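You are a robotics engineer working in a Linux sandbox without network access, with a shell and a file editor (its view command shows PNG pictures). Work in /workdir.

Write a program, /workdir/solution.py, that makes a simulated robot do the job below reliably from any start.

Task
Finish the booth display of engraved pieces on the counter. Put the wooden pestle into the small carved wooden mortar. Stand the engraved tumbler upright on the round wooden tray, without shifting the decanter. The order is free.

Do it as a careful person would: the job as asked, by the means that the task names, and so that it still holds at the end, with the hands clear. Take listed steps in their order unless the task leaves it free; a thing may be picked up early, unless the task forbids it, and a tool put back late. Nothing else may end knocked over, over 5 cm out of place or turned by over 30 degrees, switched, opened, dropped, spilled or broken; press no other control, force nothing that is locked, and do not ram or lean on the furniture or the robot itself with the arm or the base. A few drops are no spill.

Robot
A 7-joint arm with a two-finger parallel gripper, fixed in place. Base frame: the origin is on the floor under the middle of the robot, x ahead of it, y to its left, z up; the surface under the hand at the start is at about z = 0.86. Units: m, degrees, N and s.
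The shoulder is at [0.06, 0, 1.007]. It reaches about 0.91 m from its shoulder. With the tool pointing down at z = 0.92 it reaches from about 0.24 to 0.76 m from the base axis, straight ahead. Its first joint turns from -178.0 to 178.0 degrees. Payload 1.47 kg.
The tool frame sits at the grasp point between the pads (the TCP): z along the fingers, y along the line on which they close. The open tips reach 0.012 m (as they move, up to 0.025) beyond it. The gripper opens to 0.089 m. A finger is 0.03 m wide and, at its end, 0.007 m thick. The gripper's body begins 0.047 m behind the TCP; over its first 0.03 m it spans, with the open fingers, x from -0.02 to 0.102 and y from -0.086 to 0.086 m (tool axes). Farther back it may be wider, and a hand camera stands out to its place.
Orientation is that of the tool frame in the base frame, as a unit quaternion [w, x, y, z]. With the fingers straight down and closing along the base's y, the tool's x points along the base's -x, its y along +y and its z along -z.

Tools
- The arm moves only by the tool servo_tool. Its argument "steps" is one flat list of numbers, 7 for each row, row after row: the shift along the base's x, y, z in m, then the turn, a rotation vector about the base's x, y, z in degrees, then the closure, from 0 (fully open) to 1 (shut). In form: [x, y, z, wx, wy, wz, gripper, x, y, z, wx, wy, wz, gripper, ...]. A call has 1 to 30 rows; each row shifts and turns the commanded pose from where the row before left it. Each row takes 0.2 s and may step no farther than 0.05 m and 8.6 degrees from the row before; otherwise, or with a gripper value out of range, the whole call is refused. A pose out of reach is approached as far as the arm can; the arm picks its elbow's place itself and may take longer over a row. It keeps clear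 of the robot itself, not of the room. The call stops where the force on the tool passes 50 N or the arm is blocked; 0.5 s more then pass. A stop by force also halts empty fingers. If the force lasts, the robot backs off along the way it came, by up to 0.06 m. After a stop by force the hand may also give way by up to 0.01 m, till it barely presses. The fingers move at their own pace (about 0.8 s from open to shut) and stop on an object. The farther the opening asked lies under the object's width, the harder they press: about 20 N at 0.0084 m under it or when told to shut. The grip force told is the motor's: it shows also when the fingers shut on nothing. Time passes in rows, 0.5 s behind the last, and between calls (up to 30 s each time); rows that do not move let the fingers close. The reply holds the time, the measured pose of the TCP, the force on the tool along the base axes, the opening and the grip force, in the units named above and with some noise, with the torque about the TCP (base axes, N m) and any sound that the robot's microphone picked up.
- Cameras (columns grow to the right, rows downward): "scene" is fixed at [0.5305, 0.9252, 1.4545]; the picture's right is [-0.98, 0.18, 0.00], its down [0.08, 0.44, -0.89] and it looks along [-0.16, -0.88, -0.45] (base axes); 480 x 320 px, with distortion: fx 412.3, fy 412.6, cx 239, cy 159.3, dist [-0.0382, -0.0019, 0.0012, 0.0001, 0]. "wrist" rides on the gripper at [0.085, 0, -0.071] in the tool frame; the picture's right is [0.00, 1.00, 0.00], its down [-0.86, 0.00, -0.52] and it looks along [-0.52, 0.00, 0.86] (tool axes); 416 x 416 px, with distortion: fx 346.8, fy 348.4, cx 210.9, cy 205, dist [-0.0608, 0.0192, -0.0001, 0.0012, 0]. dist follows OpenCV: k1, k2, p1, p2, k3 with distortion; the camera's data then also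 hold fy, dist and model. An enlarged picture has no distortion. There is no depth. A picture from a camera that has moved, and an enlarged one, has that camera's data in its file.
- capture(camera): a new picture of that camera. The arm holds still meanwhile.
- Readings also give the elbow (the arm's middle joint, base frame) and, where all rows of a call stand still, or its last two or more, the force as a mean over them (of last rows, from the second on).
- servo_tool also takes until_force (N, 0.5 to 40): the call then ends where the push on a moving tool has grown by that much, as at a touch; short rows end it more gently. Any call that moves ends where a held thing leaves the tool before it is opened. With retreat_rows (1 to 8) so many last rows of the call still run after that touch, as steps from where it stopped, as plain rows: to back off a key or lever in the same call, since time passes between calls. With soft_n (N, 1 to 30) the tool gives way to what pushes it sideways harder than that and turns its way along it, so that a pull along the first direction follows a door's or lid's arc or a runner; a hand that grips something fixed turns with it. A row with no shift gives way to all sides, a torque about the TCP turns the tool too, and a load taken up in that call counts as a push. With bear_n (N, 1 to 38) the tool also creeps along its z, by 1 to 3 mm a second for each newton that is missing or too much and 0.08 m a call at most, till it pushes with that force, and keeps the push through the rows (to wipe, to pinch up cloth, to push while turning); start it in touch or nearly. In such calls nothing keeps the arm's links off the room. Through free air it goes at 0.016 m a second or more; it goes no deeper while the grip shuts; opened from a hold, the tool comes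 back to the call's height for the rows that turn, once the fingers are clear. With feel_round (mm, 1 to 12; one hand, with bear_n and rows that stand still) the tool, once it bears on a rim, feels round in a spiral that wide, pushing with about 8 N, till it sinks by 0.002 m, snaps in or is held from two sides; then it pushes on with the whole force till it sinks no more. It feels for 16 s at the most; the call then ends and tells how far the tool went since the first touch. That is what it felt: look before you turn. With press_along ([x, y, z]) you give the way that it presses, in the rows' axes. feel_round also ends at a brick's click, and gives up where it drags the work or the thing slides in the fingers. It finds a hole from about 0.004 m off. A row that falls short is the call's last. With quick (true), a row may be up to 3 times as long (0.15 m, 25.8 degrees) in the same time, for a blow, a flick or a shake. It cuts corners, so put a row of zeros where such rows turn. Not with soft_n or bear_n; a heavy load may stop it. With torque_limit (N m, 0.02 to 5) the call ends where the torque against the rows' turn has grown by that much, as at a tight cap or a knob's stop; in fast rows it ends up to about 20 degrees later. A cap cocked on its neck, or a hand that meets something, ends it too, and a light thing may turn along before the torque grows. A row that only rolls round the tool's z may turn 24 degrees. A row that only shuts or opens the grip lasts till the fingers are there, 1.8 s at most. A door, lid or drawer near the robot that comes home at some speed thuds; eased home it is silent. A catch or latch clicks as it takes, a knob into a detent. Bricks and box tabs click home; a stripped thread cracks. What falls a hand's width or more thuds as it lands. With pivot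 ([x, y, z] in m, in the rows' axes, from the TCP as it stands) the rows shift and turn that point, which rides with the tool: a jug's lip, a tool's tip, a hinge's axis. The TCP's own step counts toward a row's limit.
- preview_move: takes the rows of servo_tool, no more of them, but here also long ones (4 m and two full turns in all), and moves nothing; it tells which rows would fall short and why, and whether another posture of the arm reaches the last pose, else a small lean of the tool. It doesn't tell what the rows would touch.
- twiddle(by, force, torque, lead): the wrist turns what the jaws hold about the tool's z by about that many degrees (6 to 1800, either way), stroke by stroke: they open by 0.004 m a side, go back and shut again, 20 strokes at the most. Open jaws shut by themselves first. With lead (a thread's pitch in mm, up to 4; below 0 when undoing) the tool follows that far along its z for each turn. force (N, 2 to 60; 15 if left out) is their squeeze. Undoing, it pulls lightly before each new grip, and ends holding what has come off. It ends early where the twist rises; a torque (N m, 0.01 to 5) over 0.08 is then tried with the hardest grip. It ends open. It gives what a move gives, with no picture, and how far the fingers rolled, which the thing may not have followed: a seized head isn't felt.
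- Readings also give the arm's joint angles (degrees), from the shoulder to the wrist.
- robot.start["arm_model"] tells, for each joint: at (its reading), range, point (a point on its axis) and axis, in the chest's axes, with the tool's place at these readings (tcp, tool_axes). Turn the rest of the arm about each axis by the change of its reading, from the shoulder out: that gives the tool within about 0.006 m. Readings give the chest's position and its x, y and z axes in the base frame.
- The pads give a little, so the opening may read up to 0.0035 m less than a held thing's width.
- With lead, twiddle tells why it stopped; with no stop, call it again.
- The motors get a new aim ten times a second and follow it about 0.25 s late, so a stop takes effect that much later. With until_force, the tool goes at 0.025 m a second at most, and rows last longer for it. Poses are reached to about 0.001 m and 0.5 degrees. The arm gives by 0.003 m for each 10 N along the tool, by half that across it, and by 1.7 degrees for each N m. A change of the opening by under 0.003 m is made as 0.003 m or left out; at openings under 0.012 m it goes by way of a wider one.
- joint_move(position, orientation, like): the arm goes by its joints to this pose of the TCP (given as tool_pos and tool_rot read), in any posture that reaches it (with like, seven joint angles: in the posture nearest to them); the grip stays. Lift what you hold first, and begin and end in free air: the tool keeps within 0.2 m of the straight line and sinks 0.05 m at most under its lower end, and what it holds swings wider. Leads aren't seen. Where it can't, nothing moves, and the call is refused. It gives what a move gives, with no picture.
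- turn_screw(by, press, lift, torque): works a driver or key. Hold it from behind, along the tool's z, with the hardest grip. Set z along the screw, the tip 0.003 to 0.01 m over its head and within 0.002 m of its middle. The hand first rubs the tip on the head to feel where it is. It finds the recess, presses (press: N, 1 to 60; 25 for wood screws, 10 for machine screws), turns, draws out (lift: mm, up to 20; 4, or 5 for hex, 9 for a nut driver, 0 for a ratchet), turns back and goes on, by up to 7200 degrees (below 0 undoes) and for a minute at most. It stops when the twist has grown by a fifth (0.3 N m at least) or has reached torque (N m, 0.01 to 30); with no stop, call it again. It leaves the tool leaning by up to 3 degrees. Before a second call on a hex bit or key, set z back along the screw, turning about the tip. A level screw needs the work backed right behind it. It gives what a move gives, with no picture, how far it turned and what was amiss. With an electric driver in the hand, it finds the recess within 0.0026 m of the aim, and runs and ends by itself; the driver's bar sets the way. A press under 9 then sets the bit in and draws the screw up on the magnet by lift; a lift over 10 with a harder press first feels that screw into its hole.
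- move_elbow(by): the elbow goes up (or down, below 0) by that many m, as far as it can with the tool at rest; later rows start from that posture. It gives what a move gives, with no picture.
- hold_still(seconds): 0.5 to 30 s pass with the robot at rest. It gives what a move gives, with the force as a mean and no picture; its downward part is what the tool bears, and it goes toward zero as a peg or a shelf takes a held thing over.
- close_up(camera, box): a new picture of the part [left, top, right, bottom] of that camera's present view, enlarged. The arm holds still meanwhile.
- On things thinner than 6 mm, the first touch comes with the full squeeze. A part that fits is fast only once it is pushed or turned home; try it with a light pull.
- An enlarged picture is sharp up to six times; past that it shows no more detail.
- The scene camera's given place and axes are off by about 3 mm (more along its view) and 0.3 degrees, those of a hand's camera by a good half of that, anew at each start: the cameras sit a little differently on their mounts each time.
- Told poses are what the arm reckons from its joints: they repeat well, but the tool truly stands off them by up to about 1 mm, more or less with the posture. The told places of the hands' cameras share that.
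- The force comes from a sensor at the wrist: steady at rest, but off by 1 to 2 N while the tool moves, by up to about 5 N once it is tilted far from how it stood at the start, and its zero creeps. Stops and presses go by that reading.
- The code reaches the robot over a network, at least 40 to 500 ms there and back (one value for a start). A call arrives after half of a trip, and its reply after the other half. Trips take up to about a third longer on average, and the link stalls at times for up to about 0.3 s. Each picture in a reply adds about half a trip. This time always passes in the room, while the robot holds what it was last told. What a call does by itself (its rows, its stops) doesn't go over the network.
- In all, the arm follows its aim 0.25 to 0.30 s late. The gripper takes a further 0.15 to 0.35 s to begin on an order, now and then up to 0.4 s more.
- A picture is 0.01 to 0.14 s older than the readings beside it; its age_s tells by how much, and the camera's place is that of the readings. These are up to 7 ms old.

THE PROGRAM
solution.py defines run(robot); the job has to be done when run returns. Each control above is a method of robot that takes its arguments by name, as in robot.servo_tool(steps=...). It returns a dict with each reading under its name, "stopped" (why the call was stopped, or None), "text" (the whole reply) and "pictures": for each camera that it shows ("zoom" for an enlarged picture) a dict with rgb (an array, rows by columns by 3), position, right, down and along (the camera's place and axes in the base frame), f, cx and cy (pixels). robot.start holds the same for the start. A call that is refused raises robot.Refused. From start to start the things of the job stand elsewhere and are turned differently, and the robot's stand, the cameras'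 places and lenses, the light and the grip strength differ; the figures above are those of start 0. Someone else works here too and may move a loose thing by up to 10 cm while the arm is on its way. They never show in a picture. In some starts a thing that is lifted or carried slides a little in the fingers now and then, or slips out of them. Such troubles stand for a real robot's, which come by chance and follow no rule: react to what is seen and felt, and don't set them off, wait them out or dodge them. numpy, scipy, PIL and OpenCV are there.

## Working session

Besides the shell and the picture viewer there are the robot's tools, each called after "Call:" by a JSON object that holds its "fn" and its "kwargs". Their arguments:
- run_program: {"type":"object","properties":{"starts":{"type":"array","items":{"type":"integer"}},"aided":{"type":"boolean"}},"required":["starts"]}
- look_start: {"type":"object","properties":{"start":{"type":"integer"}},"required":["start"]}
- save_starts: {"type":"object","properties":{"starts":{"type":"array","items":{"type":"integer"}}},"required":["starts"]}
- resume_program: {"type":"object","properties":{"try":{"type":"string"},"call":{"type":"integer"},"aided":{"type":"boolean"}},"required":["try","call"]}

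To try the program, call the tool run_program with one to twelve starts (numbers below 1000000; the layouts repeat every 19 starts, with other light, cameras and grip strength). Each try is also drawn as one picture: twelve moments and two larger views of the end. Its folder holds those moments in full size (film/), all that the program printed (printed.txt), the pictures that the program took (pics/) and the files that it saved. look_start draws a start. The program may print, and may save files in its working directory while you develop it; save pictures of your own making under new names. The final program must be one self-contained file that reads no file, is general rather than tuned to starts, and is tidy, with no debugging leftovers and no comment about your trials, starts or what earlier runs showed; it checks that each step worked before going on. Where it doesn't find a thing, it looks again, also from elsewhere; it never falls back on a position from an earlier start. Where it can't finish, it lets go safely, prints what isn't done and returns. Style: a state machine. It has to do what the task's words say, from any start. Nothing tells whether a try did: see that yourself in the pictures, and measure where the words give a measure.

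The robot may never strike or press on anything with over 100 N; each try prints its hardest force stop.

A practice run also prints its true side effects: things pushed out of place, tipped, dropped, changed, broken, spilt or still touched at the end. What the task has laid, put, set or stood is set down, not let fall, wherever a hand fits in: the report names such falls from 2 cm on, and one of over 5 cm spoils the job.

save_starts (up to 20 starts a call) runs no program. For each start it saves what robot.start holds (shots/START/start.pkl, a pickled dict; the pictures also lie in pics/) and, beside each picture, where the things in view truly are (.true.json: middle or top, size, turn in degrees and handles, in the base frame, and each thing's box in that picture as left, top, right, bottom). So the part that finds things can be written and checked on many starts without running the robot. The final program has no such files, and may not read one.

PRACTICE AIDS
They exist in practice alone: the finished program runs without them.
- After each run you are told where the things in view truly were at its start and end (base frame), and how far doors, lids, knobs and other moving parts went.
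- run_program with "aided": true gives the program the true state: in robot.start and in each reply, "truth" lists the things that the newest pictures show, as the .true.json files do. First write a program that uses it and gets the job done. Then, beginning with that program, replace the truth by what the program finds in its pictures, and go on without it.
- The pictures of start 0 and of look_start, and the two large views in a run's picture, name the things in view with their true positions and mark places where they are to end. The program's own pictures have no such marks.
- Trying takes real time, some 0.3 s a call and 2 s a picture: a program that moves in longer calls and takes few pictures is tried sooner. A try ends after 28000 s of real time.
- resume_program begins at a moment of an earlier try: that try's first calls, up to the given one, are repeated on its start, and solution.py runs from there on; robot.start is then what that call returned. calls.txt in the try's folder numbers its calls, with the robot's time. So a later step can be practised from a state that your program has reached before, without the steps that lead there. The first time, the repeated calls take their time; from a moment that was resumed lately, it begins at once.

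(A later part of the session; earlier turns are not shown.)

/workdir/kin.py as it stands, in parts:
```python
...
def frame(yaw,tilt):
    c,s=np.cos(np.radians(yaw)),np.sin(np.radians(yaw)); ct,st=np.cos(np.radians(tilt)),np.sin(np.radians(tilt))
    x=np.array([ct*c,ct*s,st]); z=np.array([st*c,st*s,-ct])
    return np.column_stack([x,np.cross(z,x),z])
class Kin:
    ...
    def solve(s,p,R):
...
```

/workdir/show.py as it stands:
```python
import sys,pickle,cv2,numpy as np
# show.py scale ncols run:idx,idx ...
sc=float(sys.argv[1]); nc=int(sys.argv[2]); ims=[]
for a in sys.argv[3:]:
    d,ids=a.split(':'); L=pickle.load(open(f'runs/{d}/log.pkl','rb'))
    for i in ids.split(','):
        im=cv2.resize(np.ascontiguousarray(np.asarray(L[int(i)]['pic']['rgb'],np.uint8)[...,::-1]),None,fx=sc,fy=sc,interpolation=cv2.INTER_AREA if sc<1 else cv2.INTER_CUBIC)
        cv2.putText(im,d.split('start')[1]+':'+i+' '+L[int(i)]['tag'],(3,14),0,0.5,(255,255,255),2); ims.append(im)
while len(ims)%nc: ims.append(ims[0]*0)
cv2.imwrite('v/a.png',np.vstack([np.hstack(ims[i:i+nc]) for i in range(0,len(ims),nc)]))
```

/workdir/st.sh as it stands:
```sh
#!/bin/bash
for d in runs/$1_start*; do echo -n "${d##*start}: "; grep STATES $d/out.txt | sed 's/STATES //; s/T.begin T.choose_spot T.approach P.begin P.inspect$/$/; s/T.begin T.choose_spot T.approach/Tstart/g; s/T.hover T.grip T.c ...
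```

Call:
{"fn": "run_program", "kwargs": {"starts": [31,32,33,34,35,36,37,38], "aided": true}}

```text
start 31: the program ran to its end; ended at 110 s after 87 calls; force stops 0; side effects: none; picture: runs/011_start31/film.png
truly, at the start (base frame, m): wooden pestle middle [0.289, 0.32, 0.872], turned -90.0 degrees; wooden mortar middle [0.71, 0.378, 0.912], turned -90.0 degrees; engraved tumbler middle [0.32, 0.147, 0.909], turned -145.0 degrees; wooden tray top [0.745, -0.047, 0.872], turned -90.0 degrees; wooden coaster middle [0.52, -0.08, 0.862], turned -87.0 degrees; slate coaster middle [0.518, 0.06, 0.862], turned -92.0 degrees; glass tile middle [0.525, -0.225, 0.862], turned -92.0 degrees
truly, at the end (base frame, m): wooden pestle middle [0.289, 0.32, 0.872], turned -90.0 degrees; wooden mortar middle [0.71, 0.378, 0.912], turned -90.0 degrees; engraved tumbler middle [0.67, -0.025, 0.921], turned 112.0 degrees; wooden tray top [0.745, -0.047, 0.872], turned -90.0 degrees; wooden coaster middle [0.52, -0.08, 0.862], turned -87.0 degrees; slate coaster middle [0.518, 0.06, 0.862], turned -92.0 degrees; glass stopper middle [0.828, -0.054, 1.087], turned -110.0 degrees; glass tile middle [0.525, -0.225, 0.862], turned -92.0 degrees; star stencil middle [0.535, 0.23, 0.86], turned -87.0 degrees; wooden tray middle [0.745, -0.047, 0.871], turned -138.0 degrees; glass decanter middle [0.828, -0.054, 0.974], turned -110.0 degrees; red turn button middle [0.563, -0.335, 0.894], turned to -0.0 degrees (shut 0.0, open 90.0)
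truly, parts that move: first string upper planter turns from 0 (shut) to 12 (open) degrees: -0 at the start, -0 to -0 on the way, -0 at the end; second string upper planter turns from 0 (shut) to 12 (open) degrees: 0 at the start, 0 to 0 on the way, 0 at the end; red turn button turns from 0 (shut) to 90 (open) degrees: -0 at the start, -0 to -0 on the way, -0 at the end; first string lowest planter turns from 0 (shut) to 12 (open) degrees: 0 at the start, 0 to 0 on the way, 0 at the end; first string lower planter turns from 0 (shut) to 12 (open) degrees: 0 at the start, 0 to 0 on the way, 0 at the end
slip at 0.134 [(0.123, 0.927, 12), (0.123, 0.927, 12)] 0.0743
Done: standing the tumbler on the tray.
Done: putting the pestle into the mortar.

start 32: the program ran to its end; ended at 214 s after 225 calls; force stops 0; side effects: none; picture: runs/011_start32/film.png
truly, at the start (base frame, m): wooden pestle middle [0.084, 0.466, 0.872], turned -45.0 degrees; wooden mortar middle [0.394, 0.713, 0.912], turned -153.0 degrees; engraved tumbler middle [0.257, 0.268, 0.909], turned 79.0 degrees; wooden tray top [0.666, 0.529, 0.872], turned -45.0 degrees; slate coaster middle [0.43, 0.444, 0.862], turned -47.0 degrees; wooden coaster middle [0.53, 0.346, 0.862], turned -42.0 degrees
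truly, at the end (base frame, m): wooden pestle middle [0.084, 0.466, 0.872], turned -45.0 degrees; wooden mortar middle [0.394, 0.713, 0.912], turned -153.0 degrees; engraved tumbler middle [0.497, 0.412, 0.92], turned 13.0 degrees; wooden tray top [0.666, 0.529, 0.872], turned -45.0 degrees; slate coaster middle [0.43, 0.444, 0.862], turned -47.0 degrees; wooden coaster middle [0.53, 0.346, 0.862], turned -42.0 degrees; glass tile middle [0.636, 0.247, 0.862], turned -47.0 degrees; star stencil middle [0.322, 0.576, 0.86], turned -42.0 degrees
truly, parts that move: first string upper planter turns from 0 (shut) to 12 (open) degrees: -0 at the start, -0 to -0 on the way, -0 at the end; red turn button turns from 0 (shut) to 90 (open) degrees: -0 at the start, -0 to -0 on the way, -0 at the end; first string lower planter turns from 0 (shut) to 12 (open) degrees: 0 at the start, 0 to 0 on the way, 0 at the end
slip at 0.189 [(0.21, 0.92, 26), (0.212, 0.921, 28)] 0.0
Not done: standing the tumbler on the tray (the step 'hover' keeps failing).
Done: putting the pestle into the mortar.

start 33: the program ran to its end; ended at 90 s after 66 calls; force stops 0; side effects: none; picture: runs/011_start33/film.png
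truly, at the start (base frame, m): wooden pestle middle [0.049, 0.431, 0.872], turned -45.0 degrees; wooden mortar middle [0.312, 0.668, 0.912], turned 32.0 degrees; engraved tumbler middle [0.177, 0.377, 0.909], turned 59.0 degrees; wooden tray top [0.631, 0.494, 0.872], turned -45.0 degrees; slate coaster middle [0.394, 0.409, 0.862], turned -47.0 degrees; star stencil middle [0.286, 0.541, 0.86], turned -42.0 degrees; wooden coaster middle [0.495, 0.311, 0.862], turned -42.0 degrees; heart stencil middle [0.187, 0.633, 0.86], turned -49.0 degrees
truly, at the end (base frame, m): wooden pestle middle [0.049, 0.431, 0.872], turned -45.0 degrees; wooden mortar middle [0.312, 0.668, 0.912], turned 32.0 degrees; engraved tumbler middle [0.567, 0.461, 0.921], turned -61.0 degrees; wooden coaster middle [0.495, 0.311, 0.862], turned -42.0 degrees; slate coaster middle [0.394, 0.409, 0.862], turned -47.0 degrees; glass tile middle [0.601, 0.212, 0.862], turned -47.0 degrees; glass stopper middle [0.694, 0.548, 1.087], turned -65.0 degrees; star stencil middle [0.286, 0.541, 0.86], turned -42.0 degrees
truly, parts that move: red turn button turns from 0 (shut) to 90 (open) degrees: -0 at the start, -0 to -0 on the way, -0 at the end; first string upper planter turns from 0 (shut) to 12 (open) degrees: -0 at the start, -0 to -0 on the way, -0 at the end; first string lowest planter turns from 0 (shut) to 12 (open) degrees: 0 at the start, 0 to 0 on the way, 0 at the end; first string lower planter turns from 0 (shut) to 12 (open) degrees: 0 at the start, 0 to 0 on the way, 0 at the end
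slip at 0.125 [(0.114, 0.926, 10), (0.114, 0.926, 10)] 0.0727
Done: standing the tumbler on the tray.
Done: putting the pestle into the mortar.

start 34: the program ran to its end; ended at 86 s after 74 calls; force stops 0; side effects: none; picture: runs/011_start34/film.png
truly, at the start (base frame, m): wooden pestle middle [0.049, 0.431, 0.872], turned -45.0 degrees; wooden mortar middle [0.306, 0.694, 0.912], turned 49.0 degrees; engraved tumbler middle [0.431, 0.156, 0.909], turned -53.0 degrees; wooden tray top [0.631, 0.494, 0.872], turned -45.0 degrees
truly, at the end (base frame, m): wooden pestle middle [0.049, 0.431, 0.872], turned -45.0 degrees; wooden mortar middle [0.306, 0.694, 0.912], turned 49.0 degrees; engraved tumbler middle [0.587, 0.47, 0.921], turned -63.0 degrees; wooden tray top [0.631, 0.494, 0.872], turned -45.0 degrees; wooden coaster middle [0.495, 0.311, 0.862], turned -42.0 degrees; slate coaster middle [0.394, 0.409, 0.862], turned -47.0 degrees; glass tile middle [0.601, 0.212, 0.862], turned -47.0 degrees; glass stopper middle [0.694, 0.548, 1.087], turned -65.0 degrees; star stencil middle [0.286, 0.541, 0.86], turned -42.0 degrees
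truly, parts that move: red turn button turns from 0 (shut) to 90 (open) degrees: -0 at the start, -0 to -0 on the way, -0 at the end; first string upper planter turns from 0 (shut) to 12 (open) degrees: -0 at the start, -0 to -0 on the way, -0 at the end; first string lowest planter turns from 0 (shut) to 12 (open) degrees: 0 at the start, 0 to 0 on the way, 0 at the end; first string lower planter turns from 0 (shut) to 12 (open) degrees: 0 at the start, 0 to 0 on the way, 0 at the end; second string lower planter turns from 0 (shut) to 12 (open) degrees: 0 at the start, 0 to 0 on the way, 0 at the end
slip at 0.153 [(0.148, 0.932, 4), (0.145, 0.931, 6)] 0.0733
Done: standing the tumbler on the tray.
Done: putting the pestle into the mortar.

start 35: the program ran to its end; ended at 108 s after 72 calls; force stops 0; side effects: none; picture: runs/011_start35/film.png
truly, at the start (base frame, m): wooden pestle middle [0.013, 0.466, 0.872], turned -45.0 degrees; wooden mortar middle [0.237, 0.742, 0.912], turned -47.0 degrees; engraved tumbler middle [0.25, 0.162, 0.909], turned 3.0 degrees; wooden tray top [0.595, 0.529, 0.872], turned -45.0 degrees; slate coaster middle [0.359, 0.444, 0.862], turned -47.0 degrees; wooden coaster middle [0.459, 0.347, 0.862], turned -42.0 degrees
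truly, at the end (base frame, m): wooden pestle middle [0.013, 0.466, 0.872], turned -45.0 degrees; wooden mortar middle [0.237, 0.742, 0.912], turned -47.0 degrees; engraved tumbler middle [0.547, 0.507, 0.921], turned -72.0 degrees; wooden tray top [0.595, 0.529, 0.872], turned -45.0 degrees; wooden coaster middle [0.459, 0.347, 0.862], turned -42.0 degrees; slate coaster middle [0.359, 0.444, 0.862], turned -47.0 degrees; glass tile middle [0.566, 0.248, 0.862], turned -47.0 degrees; glass stopper middle [0.658, 0.583, 1.087], turned -65.0 degrees; star stencil middle [0.251, 0.576, 0.86], turned -42.0 degrees
truly, parts that move: red turn button turns from 0 (shut) to 90 (open) degrees: -0 at the start, -0 to -0 on the way, -0 at the end; first string upper planter turns from 0 (shut) to 12 (open) degrees: -0 at the start, -0 to -0 on the way, -0 at the end; first string lowest planter turns from 0 (shut) to 12 (open) degrees: 0 at the start, 0 to 0 on the way, 0 at the end; first string lower planter turns from 0 (shut) to 12 (open) degrees: 0 at the start, 0 to 0 on the way, 0 at the end
slip at 0.154 [(0.155, 0.931, 0), (0.155, 0.931, 0)] 0.073
Done: standing the tumbler on the tray.
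Done: putting the pestle into the mortar.

start 36: the program ran to its end; ended at 151 s after 103 calls; force stops 0; side effects: none; picture: runs/011_start36/film.png
truly, at the start (base frame, m): wooden pestle middle [0.049, 0.431, 0.872], turned -45.0 degrees; wooden mortar middle [0.3, 0.685, 0.912], turned -46.0 degrees; engraved tumbler middle [0.124, 0.361, 0.909], turned 176.0 degrees; wooden tray top [0.631, 0.494, 0.872], turned -45.0 degrees; star stencil middle [0.286, 0.541, 0.86], turned -42.0 degrees; slate coaster middle [0.394, 0.409, 0.862], turned -47.0 degrees; heart stencil middle [0.187, 0.633, 0.86], turned -49.0 degrees
truly, at the end (base frame, m): wooden pestle middle [0.049, 0.431, 0.872], turned -45.0 degrees; wooden mortar middle [0.3, 0.685, 0.912], turned -46.0 degrees; engraved tumbler middle [0.585, 0.468, 0.921], turned 48.0 degrees; wooden tray top [0.631, 0.494, 0.872], turned -45.0 degrees; wooden coaster middle [0.495, 0.311, 0.862], turned -42.0 degrees; slate coaster middle [0.394, 0.409, 0.862], turned -47.0 degrees; glass tile middle [0.601, 0.212, 0.862], turned -47.0 degrees; glass stopper middle [0.694, 0.548, 1.087], turned -65.0 degrees; star stencil middle [0.286, 0.541, 0.86], turned -42.0 degrees
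truly, parts that move: red turn button turns from 0 (shut) to 90 (open) degrees: -0 at the start, -0 to -0 on the way, -0 at the end; first string upper planter turns from 0 (shut) to 12 (open) degrees: -0 at the start, -0 to -0 on the way, -0 at the end; left counter cupboard door turns from 0 (shut) to 108 (open) degrees: 0 at the start, 0 to 0 on the way, 0 at the end; first string lower planter turns from 0 (shut) to 12 (open) degrees: 0 at the start, 0 to 0 on the way, 0 at the end; first string lowest planter turns from 0 (shut) to 12 (open) degrees: 0 at the start, 0 to 0 on the way, 0 at the end; second string lower planter turns from 0 (shut) to 12 (open) degrees: 0 at the start, 0 to 0 on the way, 0 at the end
slip at 0.189 [(0.19, 0.929, 11), (0.189, 0.929, 12)] 0.0723
Done: standing the tumbler on the tray.
Done: putting the pestle into the mortar.

start 37: the program crashed; ended at 84 s after 66 calls; force stops 0; side effects: tumbler is still touched; picture: runs/011_start37/film.png
truly, at the start (base frame, m): wooden pestle middle [0.289, 0.27, 0.872], turned -90.0 degrees; wooden mortar middle [0.64, 0.284, 0.912], turned 153.0 degrees; engraved tumbler middle [0.346, 0.172, 0.909], turned -24.0 degrees; wooden tray top [0.745, -0.097, 0.872], turned -90.0 degrees; wooden coaster middle [0.52, -0.13, 0.862], turned -87.0 degrees; glass tile middle [0.525, -0.275, 0.862], turned -92.0 degrees; red turn button middle [0.563, -0.385, 0.894], turned to -0.0 degrees (shut 0.0, open 90.0); slate coaster middle [0.518, 0.01, 0.862], turned -92.0 degrees; glass stopper middle [0.828, -0.103, 1.087], turned -110.0 degrees
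truly, at the end (base frame, m): wooden pestle middle [0.289, 0.27, 0.872], turned -90.0 degrees; wooden mortar middle [0.64, 0.284, 0.912], turned 153.0 degrees; engraved tumbler middle [0.666, -0.079, 0.921], turned -136.0 degrees; wooden tray top [0.745, -0.097, 0.872], turned -90.0 degrees; wooden tray middle [0.745, -0.097, 0.871], turned -138.0 degrees; glass decanter middle [0.828, -0.104, 0.974], turned -110.0 degrees; wooden coaster middle [0.52, -0.13, 0.862], turned -87.0 degrees; slate coaster middle [0.518, 0.01, 0.862], turned -92.0 degrees; glass stopper middle [0.828, -0.103, 1.087], turned -110.0 degrees; glass tile middle [0.525, -0.275, 0.862], turned -92.0 degrees; trumpet vase middle [0.875, 0.081, 0.969], turned -90.0 degrees; glass tile middle [0.715, -0.355, 0.862], turned -86.0 degrees; star stencil middle [0.535, 0.18, 0.86], turned -87.0 degrees; aloe plant middle [0.969, -0.086, 0.972], turned -90.0 degrees; first string lowest planter middle [0.976, -0.085, 0.925], turned to 0.0 degrees (shut 0.0, open 12.0); bottle vase middle [0.831, 0.194, 0.962], turned -90.0 degrees
truly, parts that move: red turn button turns from 0 (shut) to 90 (open) degrees: -0 at the start, -0 to -0 on the way, -0 at the end; first string upper planter turns from 0 (shut) to 12 (open) degrees: -0 at the start, -0 to -0 on the way, -0 at the end; first string lowest planter turns from 0 (shut) to 12 (open) degrees: 0 at the start, 0 to 0 on the way, 0 at the end; first string lower planter turns from 0 (shut) to 12 (open) degrees: 0 at the start, 0 to 0 on the way, 0 at the end
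slip at 0.188 [(0.184, 0.931, 4), (0.183, 0.931, 3)] 0.0715
Traceback (most recent call last):
  File "solution.py", line 1052, in run
    _run2(robot)
    ~~~~~^^^^^^^
  File "solution.py", line 1024, in run
    _run(rr)
    ~~~~^^^^
  File "solution.py", line 970, in run
    errand.run(errand.begin)
    ~~~~~~~~~~^^^^^^^^^^^^^^
  File "solution.py", line 597, in run
    state = state()
  File "solution.py", line 1015, in g
    cur[0] = cls.__name__[0] + '.' + n; P(cur[0]); states.append(cur[0]); r = f(self, *a)
                                                                              ~^^^^^^^^^^
  File "solution.py", line 732, in carry
    left, way = gap(foot, self.spot), level(bearing(self.spot - foot))
                ~~~^^^^^^^^^^^^^^^^^
  File "solution.py", line 61, in gap
    return float(np.hypot(a[0] - b[0], a[1] - b[1]))
                                 ~^^^
TypeError: 'NoneType' object is not subscriptable

start 38: the program ran to its end; ended at 104 s after 87 calls; force stops 0; side effects: none; picture: runs/011_start38/film.png
truly, at the start (base frame, m): wooden pestle middle [0.289, 0.27, 0.872], turned -90.0 degrees; wooden mortar middle [0.673, 0.22, 0.912], turned -41.0 degrees; engraved tumbler middle [0.317, 0.1, 0.909], turned 73.0 degrees; wooden tray top [0.745, -0.097, 0.872], turned -90.0 degrees; slate coaster middle [0.518, 0.01, 0.862], turned -92.0 degrees; wooden coaster middle [0.52, -0.13, 0.862], turned -87.0 degrees
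truly, at the end (base frame, m): wooden pestle middle [0.289, 0.27, 0.872], turned -90.0 degrees; wooden mortar middle [0.673, 0.22, 0.912], turned -41.0 degrees; engraved tumbler middle [0.671, -0.079, 0.921], turned -34.0 degrees; wooden tray top [0.745, -0.097, 0.872], turned -90.0 degrees; slate coaster middle [0.518, 0.01, 0.862], turned -92.0 degrees; wooden coaster middle [0.52, -0.13, 0.862], turned -87.0 degrees; glass stopper middle [0.828, -0.104, 1.087], turned -110.0 degrees; glass tile middle [0.525, -0.275, 0.862], turned -92.0 degrees; star stencil middle [0.535, 0.18, 0.86], turned -87.0 degrees; wooden tray middle [0.745, -0.097, 0.871], turned -138.0 degrees; glass decanter middle [0.828, -0.104, 0.974], turned -110.0 degrees
truly, parts that move: first string upper planter turns from 0 (shut) to 12 (open) degrees: -0 at the start, -0 to -0 on the way, -0 at the end; second string upper planter turns from 0 (shut) to 12 (open) degrees: 0 at the start, 0 to 0 on the way, 0 at the end; red turn button turns from 0 (shut) to 90 (open) degrees: -0 at the start, -0 to -0 on the way, -0 at the end; first string lower planter turns from 0 (shut) to 12 (open) degrees: 0 at the start, 0 to 0 on the way, 0 at the end; second string lower planter turns from 0 (shut) to 12 (open) degrees: 0 at the start, 0 to 0 on the way, 0 at the end
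slip at 0.133 [(0.121, 0.926, 11), (0.121, 0.926, 11)] 0.072
Done: standing the tumbler on the tray.
Done: putting the pestle into the mortar.
```

```bash
cd /workdir && ./st.sh 011
```

```text
31: Tstart TRIP TRIP TRIP P.begin Tstart P.begin
32: Tstart T.hover T.approach TRIP T.approach T.hover T.approach T.hover T.approach T.hover T.approach T.hover T.approach T.hover T.approach T.hover T.approach T.hover T.approach T.hover T.let_go P.begin Tstart T.hover T.approach T.hover T.approach T.hover T.grip T.release T.inspect T.hover T.approach T.hover T.approach T.hover T.approach T.hover T.approach T.hover T.approach T.hover T.approach T.hover T.approach T.let_go P.begin
33: Tstart T.hover T.approach TRIP P.begin Tstart P.begin
34: Tstart T.hover T.approach TRIP TRIP P.begin Tstart P.begin
35: Tstart TRIP TRIP P.begin Tstart P.begin
36: Tstart T.hover T.approach TRIP T.approach TRIP TRIP TRIP P.begin Tstart P.begin
37: Tstart TRIP P.begin Tstart T.hover T.grip T.carry
38: Tstart TRIP TRIP TRIP P.begin Tstart P.begin
```

```bash
cd /workdir && cat > tl.sh <<'E'
#!/bin/bash
# tl.sh run from n
grep -v '^   ->' runs/$1/out.txt | sed -E "s/\('mortar[^)]*\)//; s/\('pestle[^)]*\)//; s/ \[[ 0-9-]+\] / /; s/stopped in row/STOP/; s/: the force.*//; s/F \[[^,]*, [^,]*,/Fz/" | grep -v "dbg \[\[" | cut -c1-130 | awk -v t=$2 -v m=$3 '$1+0>t{f=1} f{print; n++} n>m{exit}'
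E
chmod +x tl.sh; ./tl.sh 011_start31 47 62; grep -n "look" runs/011_start32/out.txt | sed -E "s/\('mortar[^)]*\)//; s/\('pestle[^)]*\)//" | sed -n 19,27p
```

```text
    49.1 [0.3185, 0.1472, 0.9345] 101 35 Fz -0.2] w 0.0735 27.8 
    look 16   ('tumbler', [0.319, 0.146, 0.909], -145.0, 0)
T.carry
    50.8 [0.3182, 0.1475, 0.9521] 101 35 Fz -3.5] w 0.0735 27.5 
    look 17   ('tumbler', [0.319, 0.147, 0.926], -145.0, 0)
    53.4 [0.3446, 0.1363, 0.9539] 93 35 Fz 0.2] w 0.0748 0.9 STOP 8
    look 18   ('tumbler', [0.345, 0.135, 0.909], -151.0, 0)
T.set_down
    54.6 [0.3447, 0.136, 0.9541] 93 35 Fz 0.1] w 0.0733 28.0 STOP 1
T.release
    56.2 [0.3447, 0.1361, 0.9541] 93 35 Fz -0.3] w 0.0888 0.1 
    57.5 [0.3441, 0.1359, 1.0057] 93 35 Fz -0.1] w 0.0888 0.1 
T.inspect
    look 19   ('tumbler', [0.345, 0.135, 0.909], -151.0, 0)
T.hover
    58.6 [0.3445, 0.1356, 0.9944] 93 35 Fz -0.2] w 0.0888 0.0 
    look 20   ('tumbler', [0.345, 0.135, 0.909], -151.0, 0)
T.grip
    62.0 [0.3449, 0.136, 0.9342] 93 35 Fz -0.2] w 0.0888 0.0 
    look 21   ('tumbler', [0.345, 0.135, 0.909], -151.0, 0)
    64.5 [0.3448, 0.136, 0.9343] 93 35 Fz -0.2] w 0.0735 27.9 
    look 22   ('tumbler', [0.345, 0.135, 0.909], -151.0, 0)
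T.carry
    66.2 [0.3448, 0.1362, 0.9521] 93 35 Fz -3.4] w 0.0735 28.4 
    look 23   ('tumbler', [0.345, 0.135, 0.927], -151.0, 1)
    69.5 [0.3902, 0.1138, 0.952] 80 35 Fz -3.3] w 0.0733 27.7 
    look 24   ('tumbler', [0.39, 0.113, 0.922], -166.0, 1)
    70.8 [0.3899, 0.1147, 0.9582] 81 35 Fz -3.2] w 0.0733 27.0 
    look 25   ('tumbler', [0.39, 0.113, 0.928], -166.0, 1)
    74.8 [0.4341, 0.0922, 0.9572] 68 35 Fz -3.2] w 0.0733 27.6 
    look 26   ('tumbler', [0.434, 0.091, 0.927], -179.0, 1)
    77.9 [0.479, 0.0703, 0.9567] 54 35 Fz -3.1] w 0.0733 27.8 
    look 27   ('tumbler', [0.479, 0.069, 0.926], 167.0, 1)
    81.1 [0.5239, 0.0482, 0.9733] 36 35 Fz -3.0] w 0.0733 27.4 
    look 28   ('tumbler', [0.523, 0.048, 0.943], 149.0, 1)
    84.3 [0.569, 0.0268, 0.974] 18 35 Fz -3.0] w 0.0733 27.3 
    look 29   ('tumbler', [0.568, 0.026, 0.944], 131.0, 1)
    87.5 [0.614, 0.0051, 0.9703] 0 35 Fz -3.4] w 0.0733 27.3 
    look 30   ('tumbler', [0.613, 0.005, 0.94], 114.0, 1)
    89.0 [0.6242, 0.0, 0.9714] -0 35 Fz -3.1] w 0.0733 27.0 
    90.6 [0.635, -0.0051, 0.9713] -0 35 Fz -0.2] w 0.076 0.1 
    92.5 [0.6349, -0.0053, 0.9718] -0 35 Fz -0.4] w 0.0743 27.8 
    look 31   ('tumbler', [0.634, -0.003, 0.927], 114.0, 12)
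    94.4 [0.6352, -0.005, 0.9875] -1 35 Fz -3.3] w 0.0743 27.7 
    look 32   ('tumbler', [0.635, -0.002, 0.943], 113.0, 12)
    97.5 [0.6803, -0.0276, 0.9866] -3 35 Fz -3.1] w 0.0735 25.5 
    look 33   ('tumbler', [0.68, -0.027, 0.94], 111.0, 11)
T.set_down
    100.4 [0.6801, -0.0273, 0.9734] -3 35 Fz -2.4] w 0.0735 24.5 STOP 10
T.release
    102.0 [0.6802, -0.0273, 0.9733] -3 35 Fz -0.3] w 0.0888 0.0 
    103.3 [0.68, -0.0273, 1.0188] -3 35 Fz -0.4] w 0.0888 0.0 
T.inspect
    look 34   ('tumbler', [0.67, -0.025, 0.921], 112.0, 0)
P.begin
T.begin
T.choose_spot
    104.6 [0.6797, -0.0271, 1.0395] -3 35 Fz -0.5] w 0.0888 0.0 
    106.6 [0.5503, -0.033, 1.1999] -4 55 Fz -0.3] w 0.0888 0.0 
    look 35   ('tumbler', [0.67, -0.025, 0.921], 112.0, 0)
      dbg [0.82, (0.97, 166.3), (0.025, 1610)]
T.approach
    108.2 [0.5735, -0.0198, 1.1194] -2 50 Fz -0.5] w 0.0888 0.1 
75:    look 18   ('tumbler', [0.496, 0.411, 0.921], 13.0, 28)
85:    look 19   ('tumbler', [0.497, 0.412, 0.92], 13.0, 26)
91:    look 20   ('tumbler', [0.497, 0.412, 0.92], 13.0, 26)
96:    look 21   ('tumbler', [0.497, 0.412, 0.92], 13.0, 26)
99:    look 22   ('tumbler', [0.497, 0.412, 0.92], 13.0, 26)
101:    look 23   ('tumbler', [0.497, 0.412, 0.92], 13.0, 26)
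107:    look 24   ('tumbler', [0.497, 0.412, 0.92], 13.0, 26)
111:    look 25   ('tumbler', [0.497, 0.412, 0.92], 13.0, 26)
113:    look 26   ('tumbler', [0.497, 0.412, 0.92], 13.0, 26)
```

```bash
cd /workdir && python3 show.py 0.8 5 011_start32:19,20,21,22,23 011_start31:17,18,19,20,21
```

```text
(no output)
```

View /workdir/v/a.png

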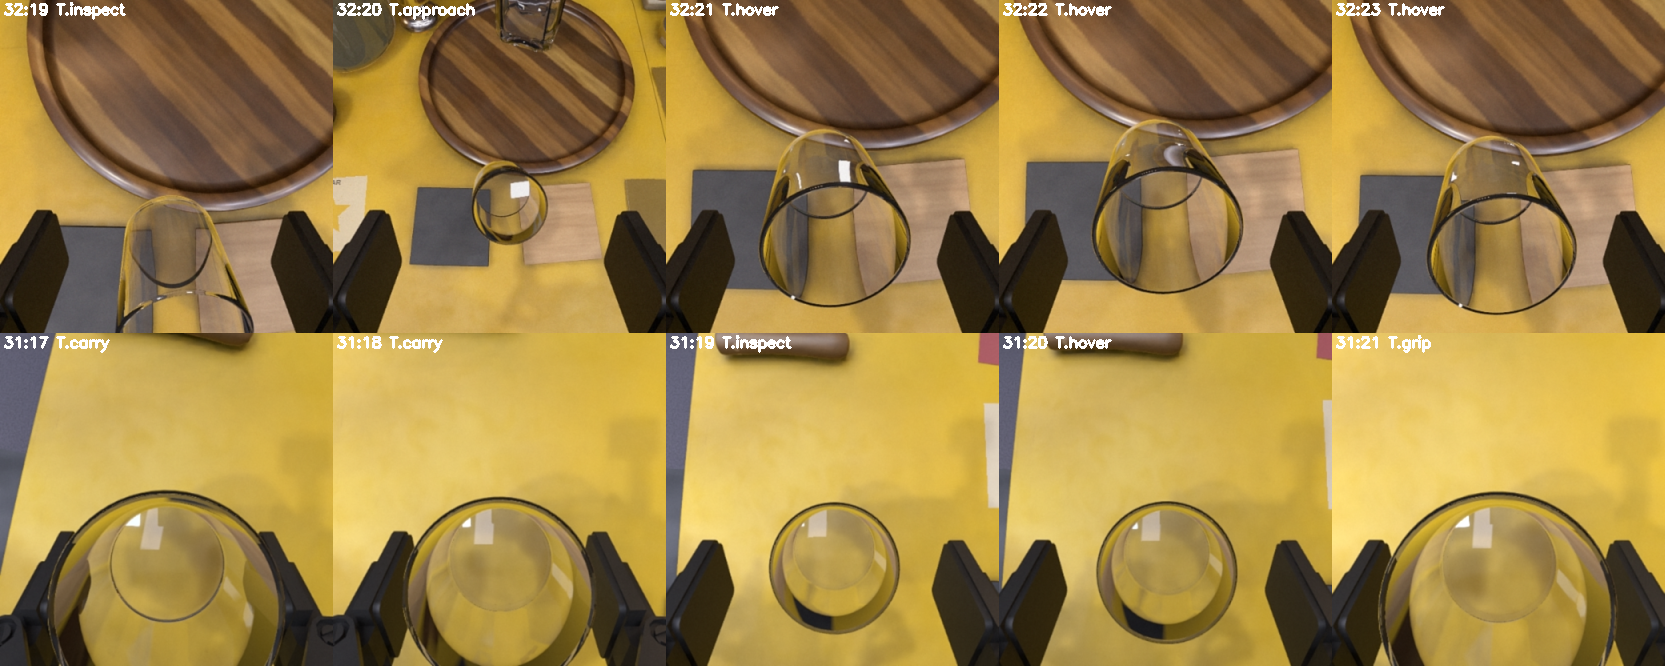

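```bash
cd /workdir && python3 - <<'E'
from kin import *
import pickle
K=Kin(pickle.load(open('shots/0/start.pkl','rb')))
for z in (0.97,1.01,1.12):
  for tilt in (35,):
    for rel in (90,75,60,45,30,0):
        best=None
        for r in np.arange(0.55,0.85,0.01):
            q,e=K.solve(np.array([0.06+r,0,z]),frame(rel,tilt))
            if e<0.001: best=(round(r,2),np.degrees(q).round().astype(int).tolist())
        print(z,tilt,rel,best)
E
for d in runs/011_*; do echo $d $(grep -B0 -E "w 0.07[0-9]+ [0-9]\.[0-9] " $d/out.txt | awk '{print $1}'); done
```

```text
0.97 35 90 (np.float64(0.68), [-14, 56, 7, 38, 29, 92, -101])
0.97 35 75 (np.float64(0.72), [-13, 56, 7, 39, 29, 82, -88])
0.97 35 60 (np.float64(0.76), [-11, 59, 7, 37, 27, 73, -74])
0.97 35 45 (np.float64(0.79), [-9, 58, 7, 39, 24, 62, -59])
0.97 35 30 (np.float64(0.82), [-6, 64, 5, 30, 17, 58, -41])
0.97 35 0 (np.float64(0.84), [0, 66, 0, 29, 0, 50, 0])
1.01 35 90 (np.float64(0.67), [-15, 54, 7, 35, 29, 97, -98])
1.01 35 75 (np.float64(0.71), [-14, 54, 7, 37, 29, 86, -86])
1.01 35 60 (np.float64(0.75), [-12, 56, 7, 35, 27, 77, -72])
1.01 35 45 (np.float64(0.78), [-9, 55, 6, 39, 24, 65, -58])
1.01 35 30 (np.float64(0.81), [-6, 60, 5, 31, 17, 61, -40])
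1.01 35 0 (np.float64(0.83), [0, 61, 0, 32, 0, 53, 0])
1.12 35 90 (np.float64(0.62), [-16, 44, 6, 35, 31, 106, -94])
1.12 35 75 (np.float64(0.67), [-15, 52, 8, 22, 29, 101, -78])
1.12 35 60 (np.float64(0.71), [-12, 53, 7, 22, 27, 91, -65])
1.12 35 45 (np.float64(0.74), [-10, 47, 6, 35, 24, 77, -53])
1.12 35 30 (np.float64(0.77), [-7, 51, 4, 28, 17, 71, -36])
1.12 35 0 (np.float64(0.79), [0, 49, 0, 33, 0, 62, 0])
runs/011_start31 53.4 -- 90.6
runs/011_start32 56.7
runs/011_start33 69.6
runs/011_start34 48.8
runs/011_start35 63.0
runs/011_start36 69.3 -- 116.6
runs/011_start37 55.0
runs/011_start38 37.9 -- 52.0 -- 85.2
```

```bash
cd /workdir && ls && cat build.sh && cat src/1_head.py && cat src/3_arm.py
```

```text
__pycache__
an.py
build.sh
cal.py
col.py
ev.py
ev2.py
ev3.py
ev4.py
ev5.py
exp1.py
exp2.py
exp_lib.py
k.tmp
kin.py
mont.py
mv.py
pics
prof.py
runs
sheet.py
shots
show.py
solution.py
src
st.sh
start0
tl.sh
v
vis0.py
#!/bin/bash
# ./build.sh [dev]
cd /workdir
if [ "$1" = dev ]; then cat src/1_head.py <(echo) src/2_vision.py <(echo) src/3_arm.py src/4_job.py src/dev.py > solution.py
else cat src/1_head.py <(echo) src/2_vision.py <(echo) src/3_arm.py src/4_job.py | grep -v 'DBG' > solution.py; fi
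python3 -m py_compile solution.py
"""Finish the booth display: the tumbler onto the tray, the pestle into the mortar.

Everything is found with the wrist camera, by fitting the things' shapes to its pictures.
A state machine orders the steps; each state checks its result and names the next one.
Units: m, degrees, N. The tool's attitude is a yaw (the way the camera stands out) and a
tilt (0 with the fingers down, 90 with the fingers level and the camera on top).
"""
from collections import Counter, namedtuple

import cv2
import numpy as np
from scipy.spatial.transform import Rotation

UP = np.array([0.0, 0.0, 1.0])
SHOULDER = np.array([0.06, 0.0, 0.0])
COUNTER_Z = 0.86
FULL_OPENING = 0.089
PICKING_REACH = 0.66

TUMBLER_RADIUS, TUMBLER_HEIGHT = 0.037, 0.098
TUMBLER_LIP, TUMBLER_MOUTH = 0.0358, 0.0345
TRAY_RADIUS, TRAY_FLOOR_RADIUS = 0.164, 0.132
TRAY_FLOOR_Z, TRAY_RIM_Z = COUNTER_Z + 0.012, COUNTER_Z + 0.022
MORTAR_RADIUS, MORTAR_MOUTH = 0.039, 0.0315
MORTAR_FLOOR_Z, MORTAR_RIM_Z = COUNTER_Z + 0.031, COUNTER_Z + 0.104
PESTLE_RADIUS, PESTLE_HALF = 0.012, 0.061
# The pestle's radius along its shaft, from the handle to the head.
PESTLE_SHAFT = np.array([(-0.050, 0.0117), (-0.040, 0.0116), (-0.030, 0.0109), (-0.020, 0.0102),
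                         (-0.010, 0.0099), (0.000, 0.0097), (0.010, 0.0101), (0.020, 0.0107),
                         (0.030, 0.0113), (0.038, 0.0118), (0.046, 0.0120)])
# Its two ends as rounded discs: place along the axis, radius of the flat, radius of the rounding.
PESTLE_ENDS = ((-0.0562, 0.0066, 0.0048), (0.0515, 0.0025, 0.0095))

Pose = namedtuple("Pose", "position yaw tilt")
Pestle = namedtuple("Pestle", "centre head")
Circle = namedtuple("Circle", "centre radius support")


# ---------------------------------------------------------------- geometry

def wrap(angle):
    return (angle + 180.0) % 360.0 - 180.0


def level(angle):
    """The level unit vector (or vectors) at a bearing."""
    angle = np.radians(angle)
    return np.stack([np.cos(angle), np.sin(angle), np.zeros_like(angle)], -1)


def bearing(vector):
    return float(np.degrees(np.arctan2(vector[1], vector[0])))


def azimuth(point):
    return bearing(point - SHOULDER)


def gap(a, b):
    """The level distance between two points."""
    return float(np.hypot(a[0] - b[0], a[1] - b[1]))


def at_height(point, z):
    return np.array([point[0], point[1], z])


def around_shoulder(distance, angle, z):
    return at_height(SHOULDER + distance * level(angle), z)


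def normed(vectors):
    return vectors / np.maximum(np.linalg.norm(vectors, axis=-1, keepdims=True), 1e-9)


def gap_to_segment(points, a, b):
    along, offset = (b - a)[:2], (points - a)[..., :2]
    share = np.clip(offset @ along / max(along @ along, 1e-9), 0, 1)
    return np.linalg.norm(offset - share[..., None] * along, axis=-1)


def attitude(yaw, tilt):
    """The tool's axes, as columns."""
    cos, sin = np.cos(np.radians(tilt)), np.sin(np.radians(tilt))
    x, z = cos * level(yaw) + sin * UP, sin * level(yaw) - cos * UP
    return np.column_stack([x, np.cross(z, x), z])


# ---------------------------------------------------------------- the arm

class Stuck(Exception):
    """A step can't be done."""


def sweep(start, goal, step, turn):
    """The poses of a swing round the shoulder from one pose to another, in even steps."""
    def polar(pose):
        return np.array([gap(pose.position, SHOULDER), azimuth(pose.position), pose.position[2], pose.yaw, pose.tilt])

    first, last = polar(start), polar(goal)
    out, swing, rise, spin, nod = last - first
    length = np.linalg.norm([out, np.radians(swing) * max(first[0], last[0]), rise])
    count = int(np.ceil(max(length / step, np.hypot(spin, nod) / turn, 1)))
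    return [Pose(around_shoulder(*place[:3]), *place[3:]) for place in np.linspace(first, last, count + 1)[1:]]


class Arm:
    """The robot's arm, hand and wrist camera. Its yaw counts on past a half turn, as the wrist does."""

    CLEAR_Z, SWING_Z, SWING_REACH = COUNTER_Z + 0.18, COUNTER_Z + 0.28, 0.55

    def __init__(self, robot):
        self.robot, self.closure, self.yaw = robot, 0.0, 0.0
        self.note(robot.start)

    def note(self, reply):
        """Take over a reply's readings; tells whether the call ran to its end."""
        self.position = np.array(reply["tool_pos"], float)
        self.axes = Rotation.from_quat(np.roll(reply["tool_rot"], -1)).as_matrix()
        self.yaw += wrap(bearing(self.axes[:, 1]) + 90 - self.yaw)
        self.tilt = float(np.degrees(np.arctan2(self.axes[:, 2] @ level(self.yaw), -self.axes[2, 2])))
        self.opening = reply["gripper_width"]
        return not reply["stopped"]

    @property
    def pose(self):
        return Pose(self.position, self.yaw, self.tilt)

    def rows(self, poses):
        steps, position, axes = [], self.position, self.axes
        for pose in poses:
            turned = attitude(pose.yaw, pose.tilt)
            spin = Rotation.from_matrix(turned @ axes.T).as_rotvec(degrees=True)
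            steps += [*(pose.position - position), *spin, self.closure]
            position, axes = pose.position, turned
        return [float(value) for value in steps]

    def can_reach(self, *goals):
        """Whether the arm can swing through these poses, one after the other."""
        poses = [self.pose]
        for goal in goals:
            poses += sweep(poses[-1], goal, 0.15, 25.0)
        return not self.robot.preview_move(steps=self.rows(poses[1:])).get("would fall short")

    def move(self, goal, step=0.04, turn=7.0, touch=None):
        """Swing to a pose, ending early at a push of `touch` newtons; tells whether it got there."""
        poses = sweep(self.pose, goal, step, turn)
        guard = {} if touch is None else {"until_force": touch}
        for first in range(0, len(poses), 25):
            if not self.note(self.robot.servo_tool(steps=self.rows(poses[first:first + 25]), **guard)):
                return False
        return np.linalg.norm(self.position - goal.position) < 0.006

    def shift(self, by, **how):
        return self.move(Pose(self.position + by, self.yaw, self.tilt), **how)

    def rise(self, z):
        return self.position[2] > z - 0.005 or self.shift((z - self.position[2]) * UP, step=0.02)

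    def travel(self, goal):
        """Take the empty hand to a pose in free air, drawing it in from the tall things to swing."""
        self.rise(self.CLEAR_Z)
        if abs(azimuth(goal.position) - azimuth(self.position)) > 8:
            for position, yaw, tilt in (self.pose, goal):
                reach = min(gap(position, SHOULDER), self.SWING_REACH)
                inside = around_shoulder(reach, azimuth(position), max(position[2], self.SWING_Z))
                if np.linalg.norm(inside - position) > 0.01:
                    self.move(Pose(inside, yaw, tilt))
        return self.move(goal)

    def unwind(self, goal):
        """Go to a high pose near the robot in a plain posture, with the elbow up."""
        self.rise(self.CLEAR_Z)
        if gap(self.position, SHOULDER) > 0.48 or self.position[2] < self.SWING_Z:
            self.travel(goal)
        orientation = np.roll(Rotation.from_matrix(attitude(goal.yaw, goal.tilt)).as_quat(), 1)
        try:
            reply = self.robot.joint_move(position=goal.position.tolist(), orientation=orientation.tolist(),
                                          like=[azimuth(goal.position), -31, 0, 107, 0, 85, 0])
        except self.robot.Refused:
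            return self.move(goal)
        self.yaw = goal.yaw
        return self.note(reply)

    def grip(self, closure):
        self.closure = closure
        self.note(self.robot.servo_tool(steps=[0, 0, 0, 0, 0, 0, closure] * 3))

    def fingers(self):
        """The corners of boxes that hold the two fingers."""
        tip, boxes = 0.027 - 0.013 * (self.opening / FULL_OPENING) ** 2, []
        for side in (-1, 1):
            for back, front, thickness in ((-0.04, tip, 0.009), (-0.04, tip - 0.01, 0.018), (-0.045, tip - 0.04, 0.05)):
                corners = [(x, side * (self.opening / 2 + y), z)
                           for x in (-0.016, 0.016) for y in (-0.001, thickness) for z in (back, front)]
                boxes.append(self.position + np.array(corners) @ self.axes.T)
        return boxes

    def look(self, past_fingers=True):
        picture = self.robot.capture(camera="wrist")["pictures"]["wrist"]
        return View(picture, self.fingers() if past_fingers else ())


def outward_pose(distance, angle, z, tilt):
    """A pose with the hand facing away from the shoulder."""
    return Pose(around_shoulder(distance, angle, z), angle, tilt)


def pose_before(point, distance, z, tilt):
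    """An outward pose that stops some distance short of a point."""
    return outward_pose(max(gap(point, SHOULDER) - distance, 0.33), azimuth(point), z, tilt)
```

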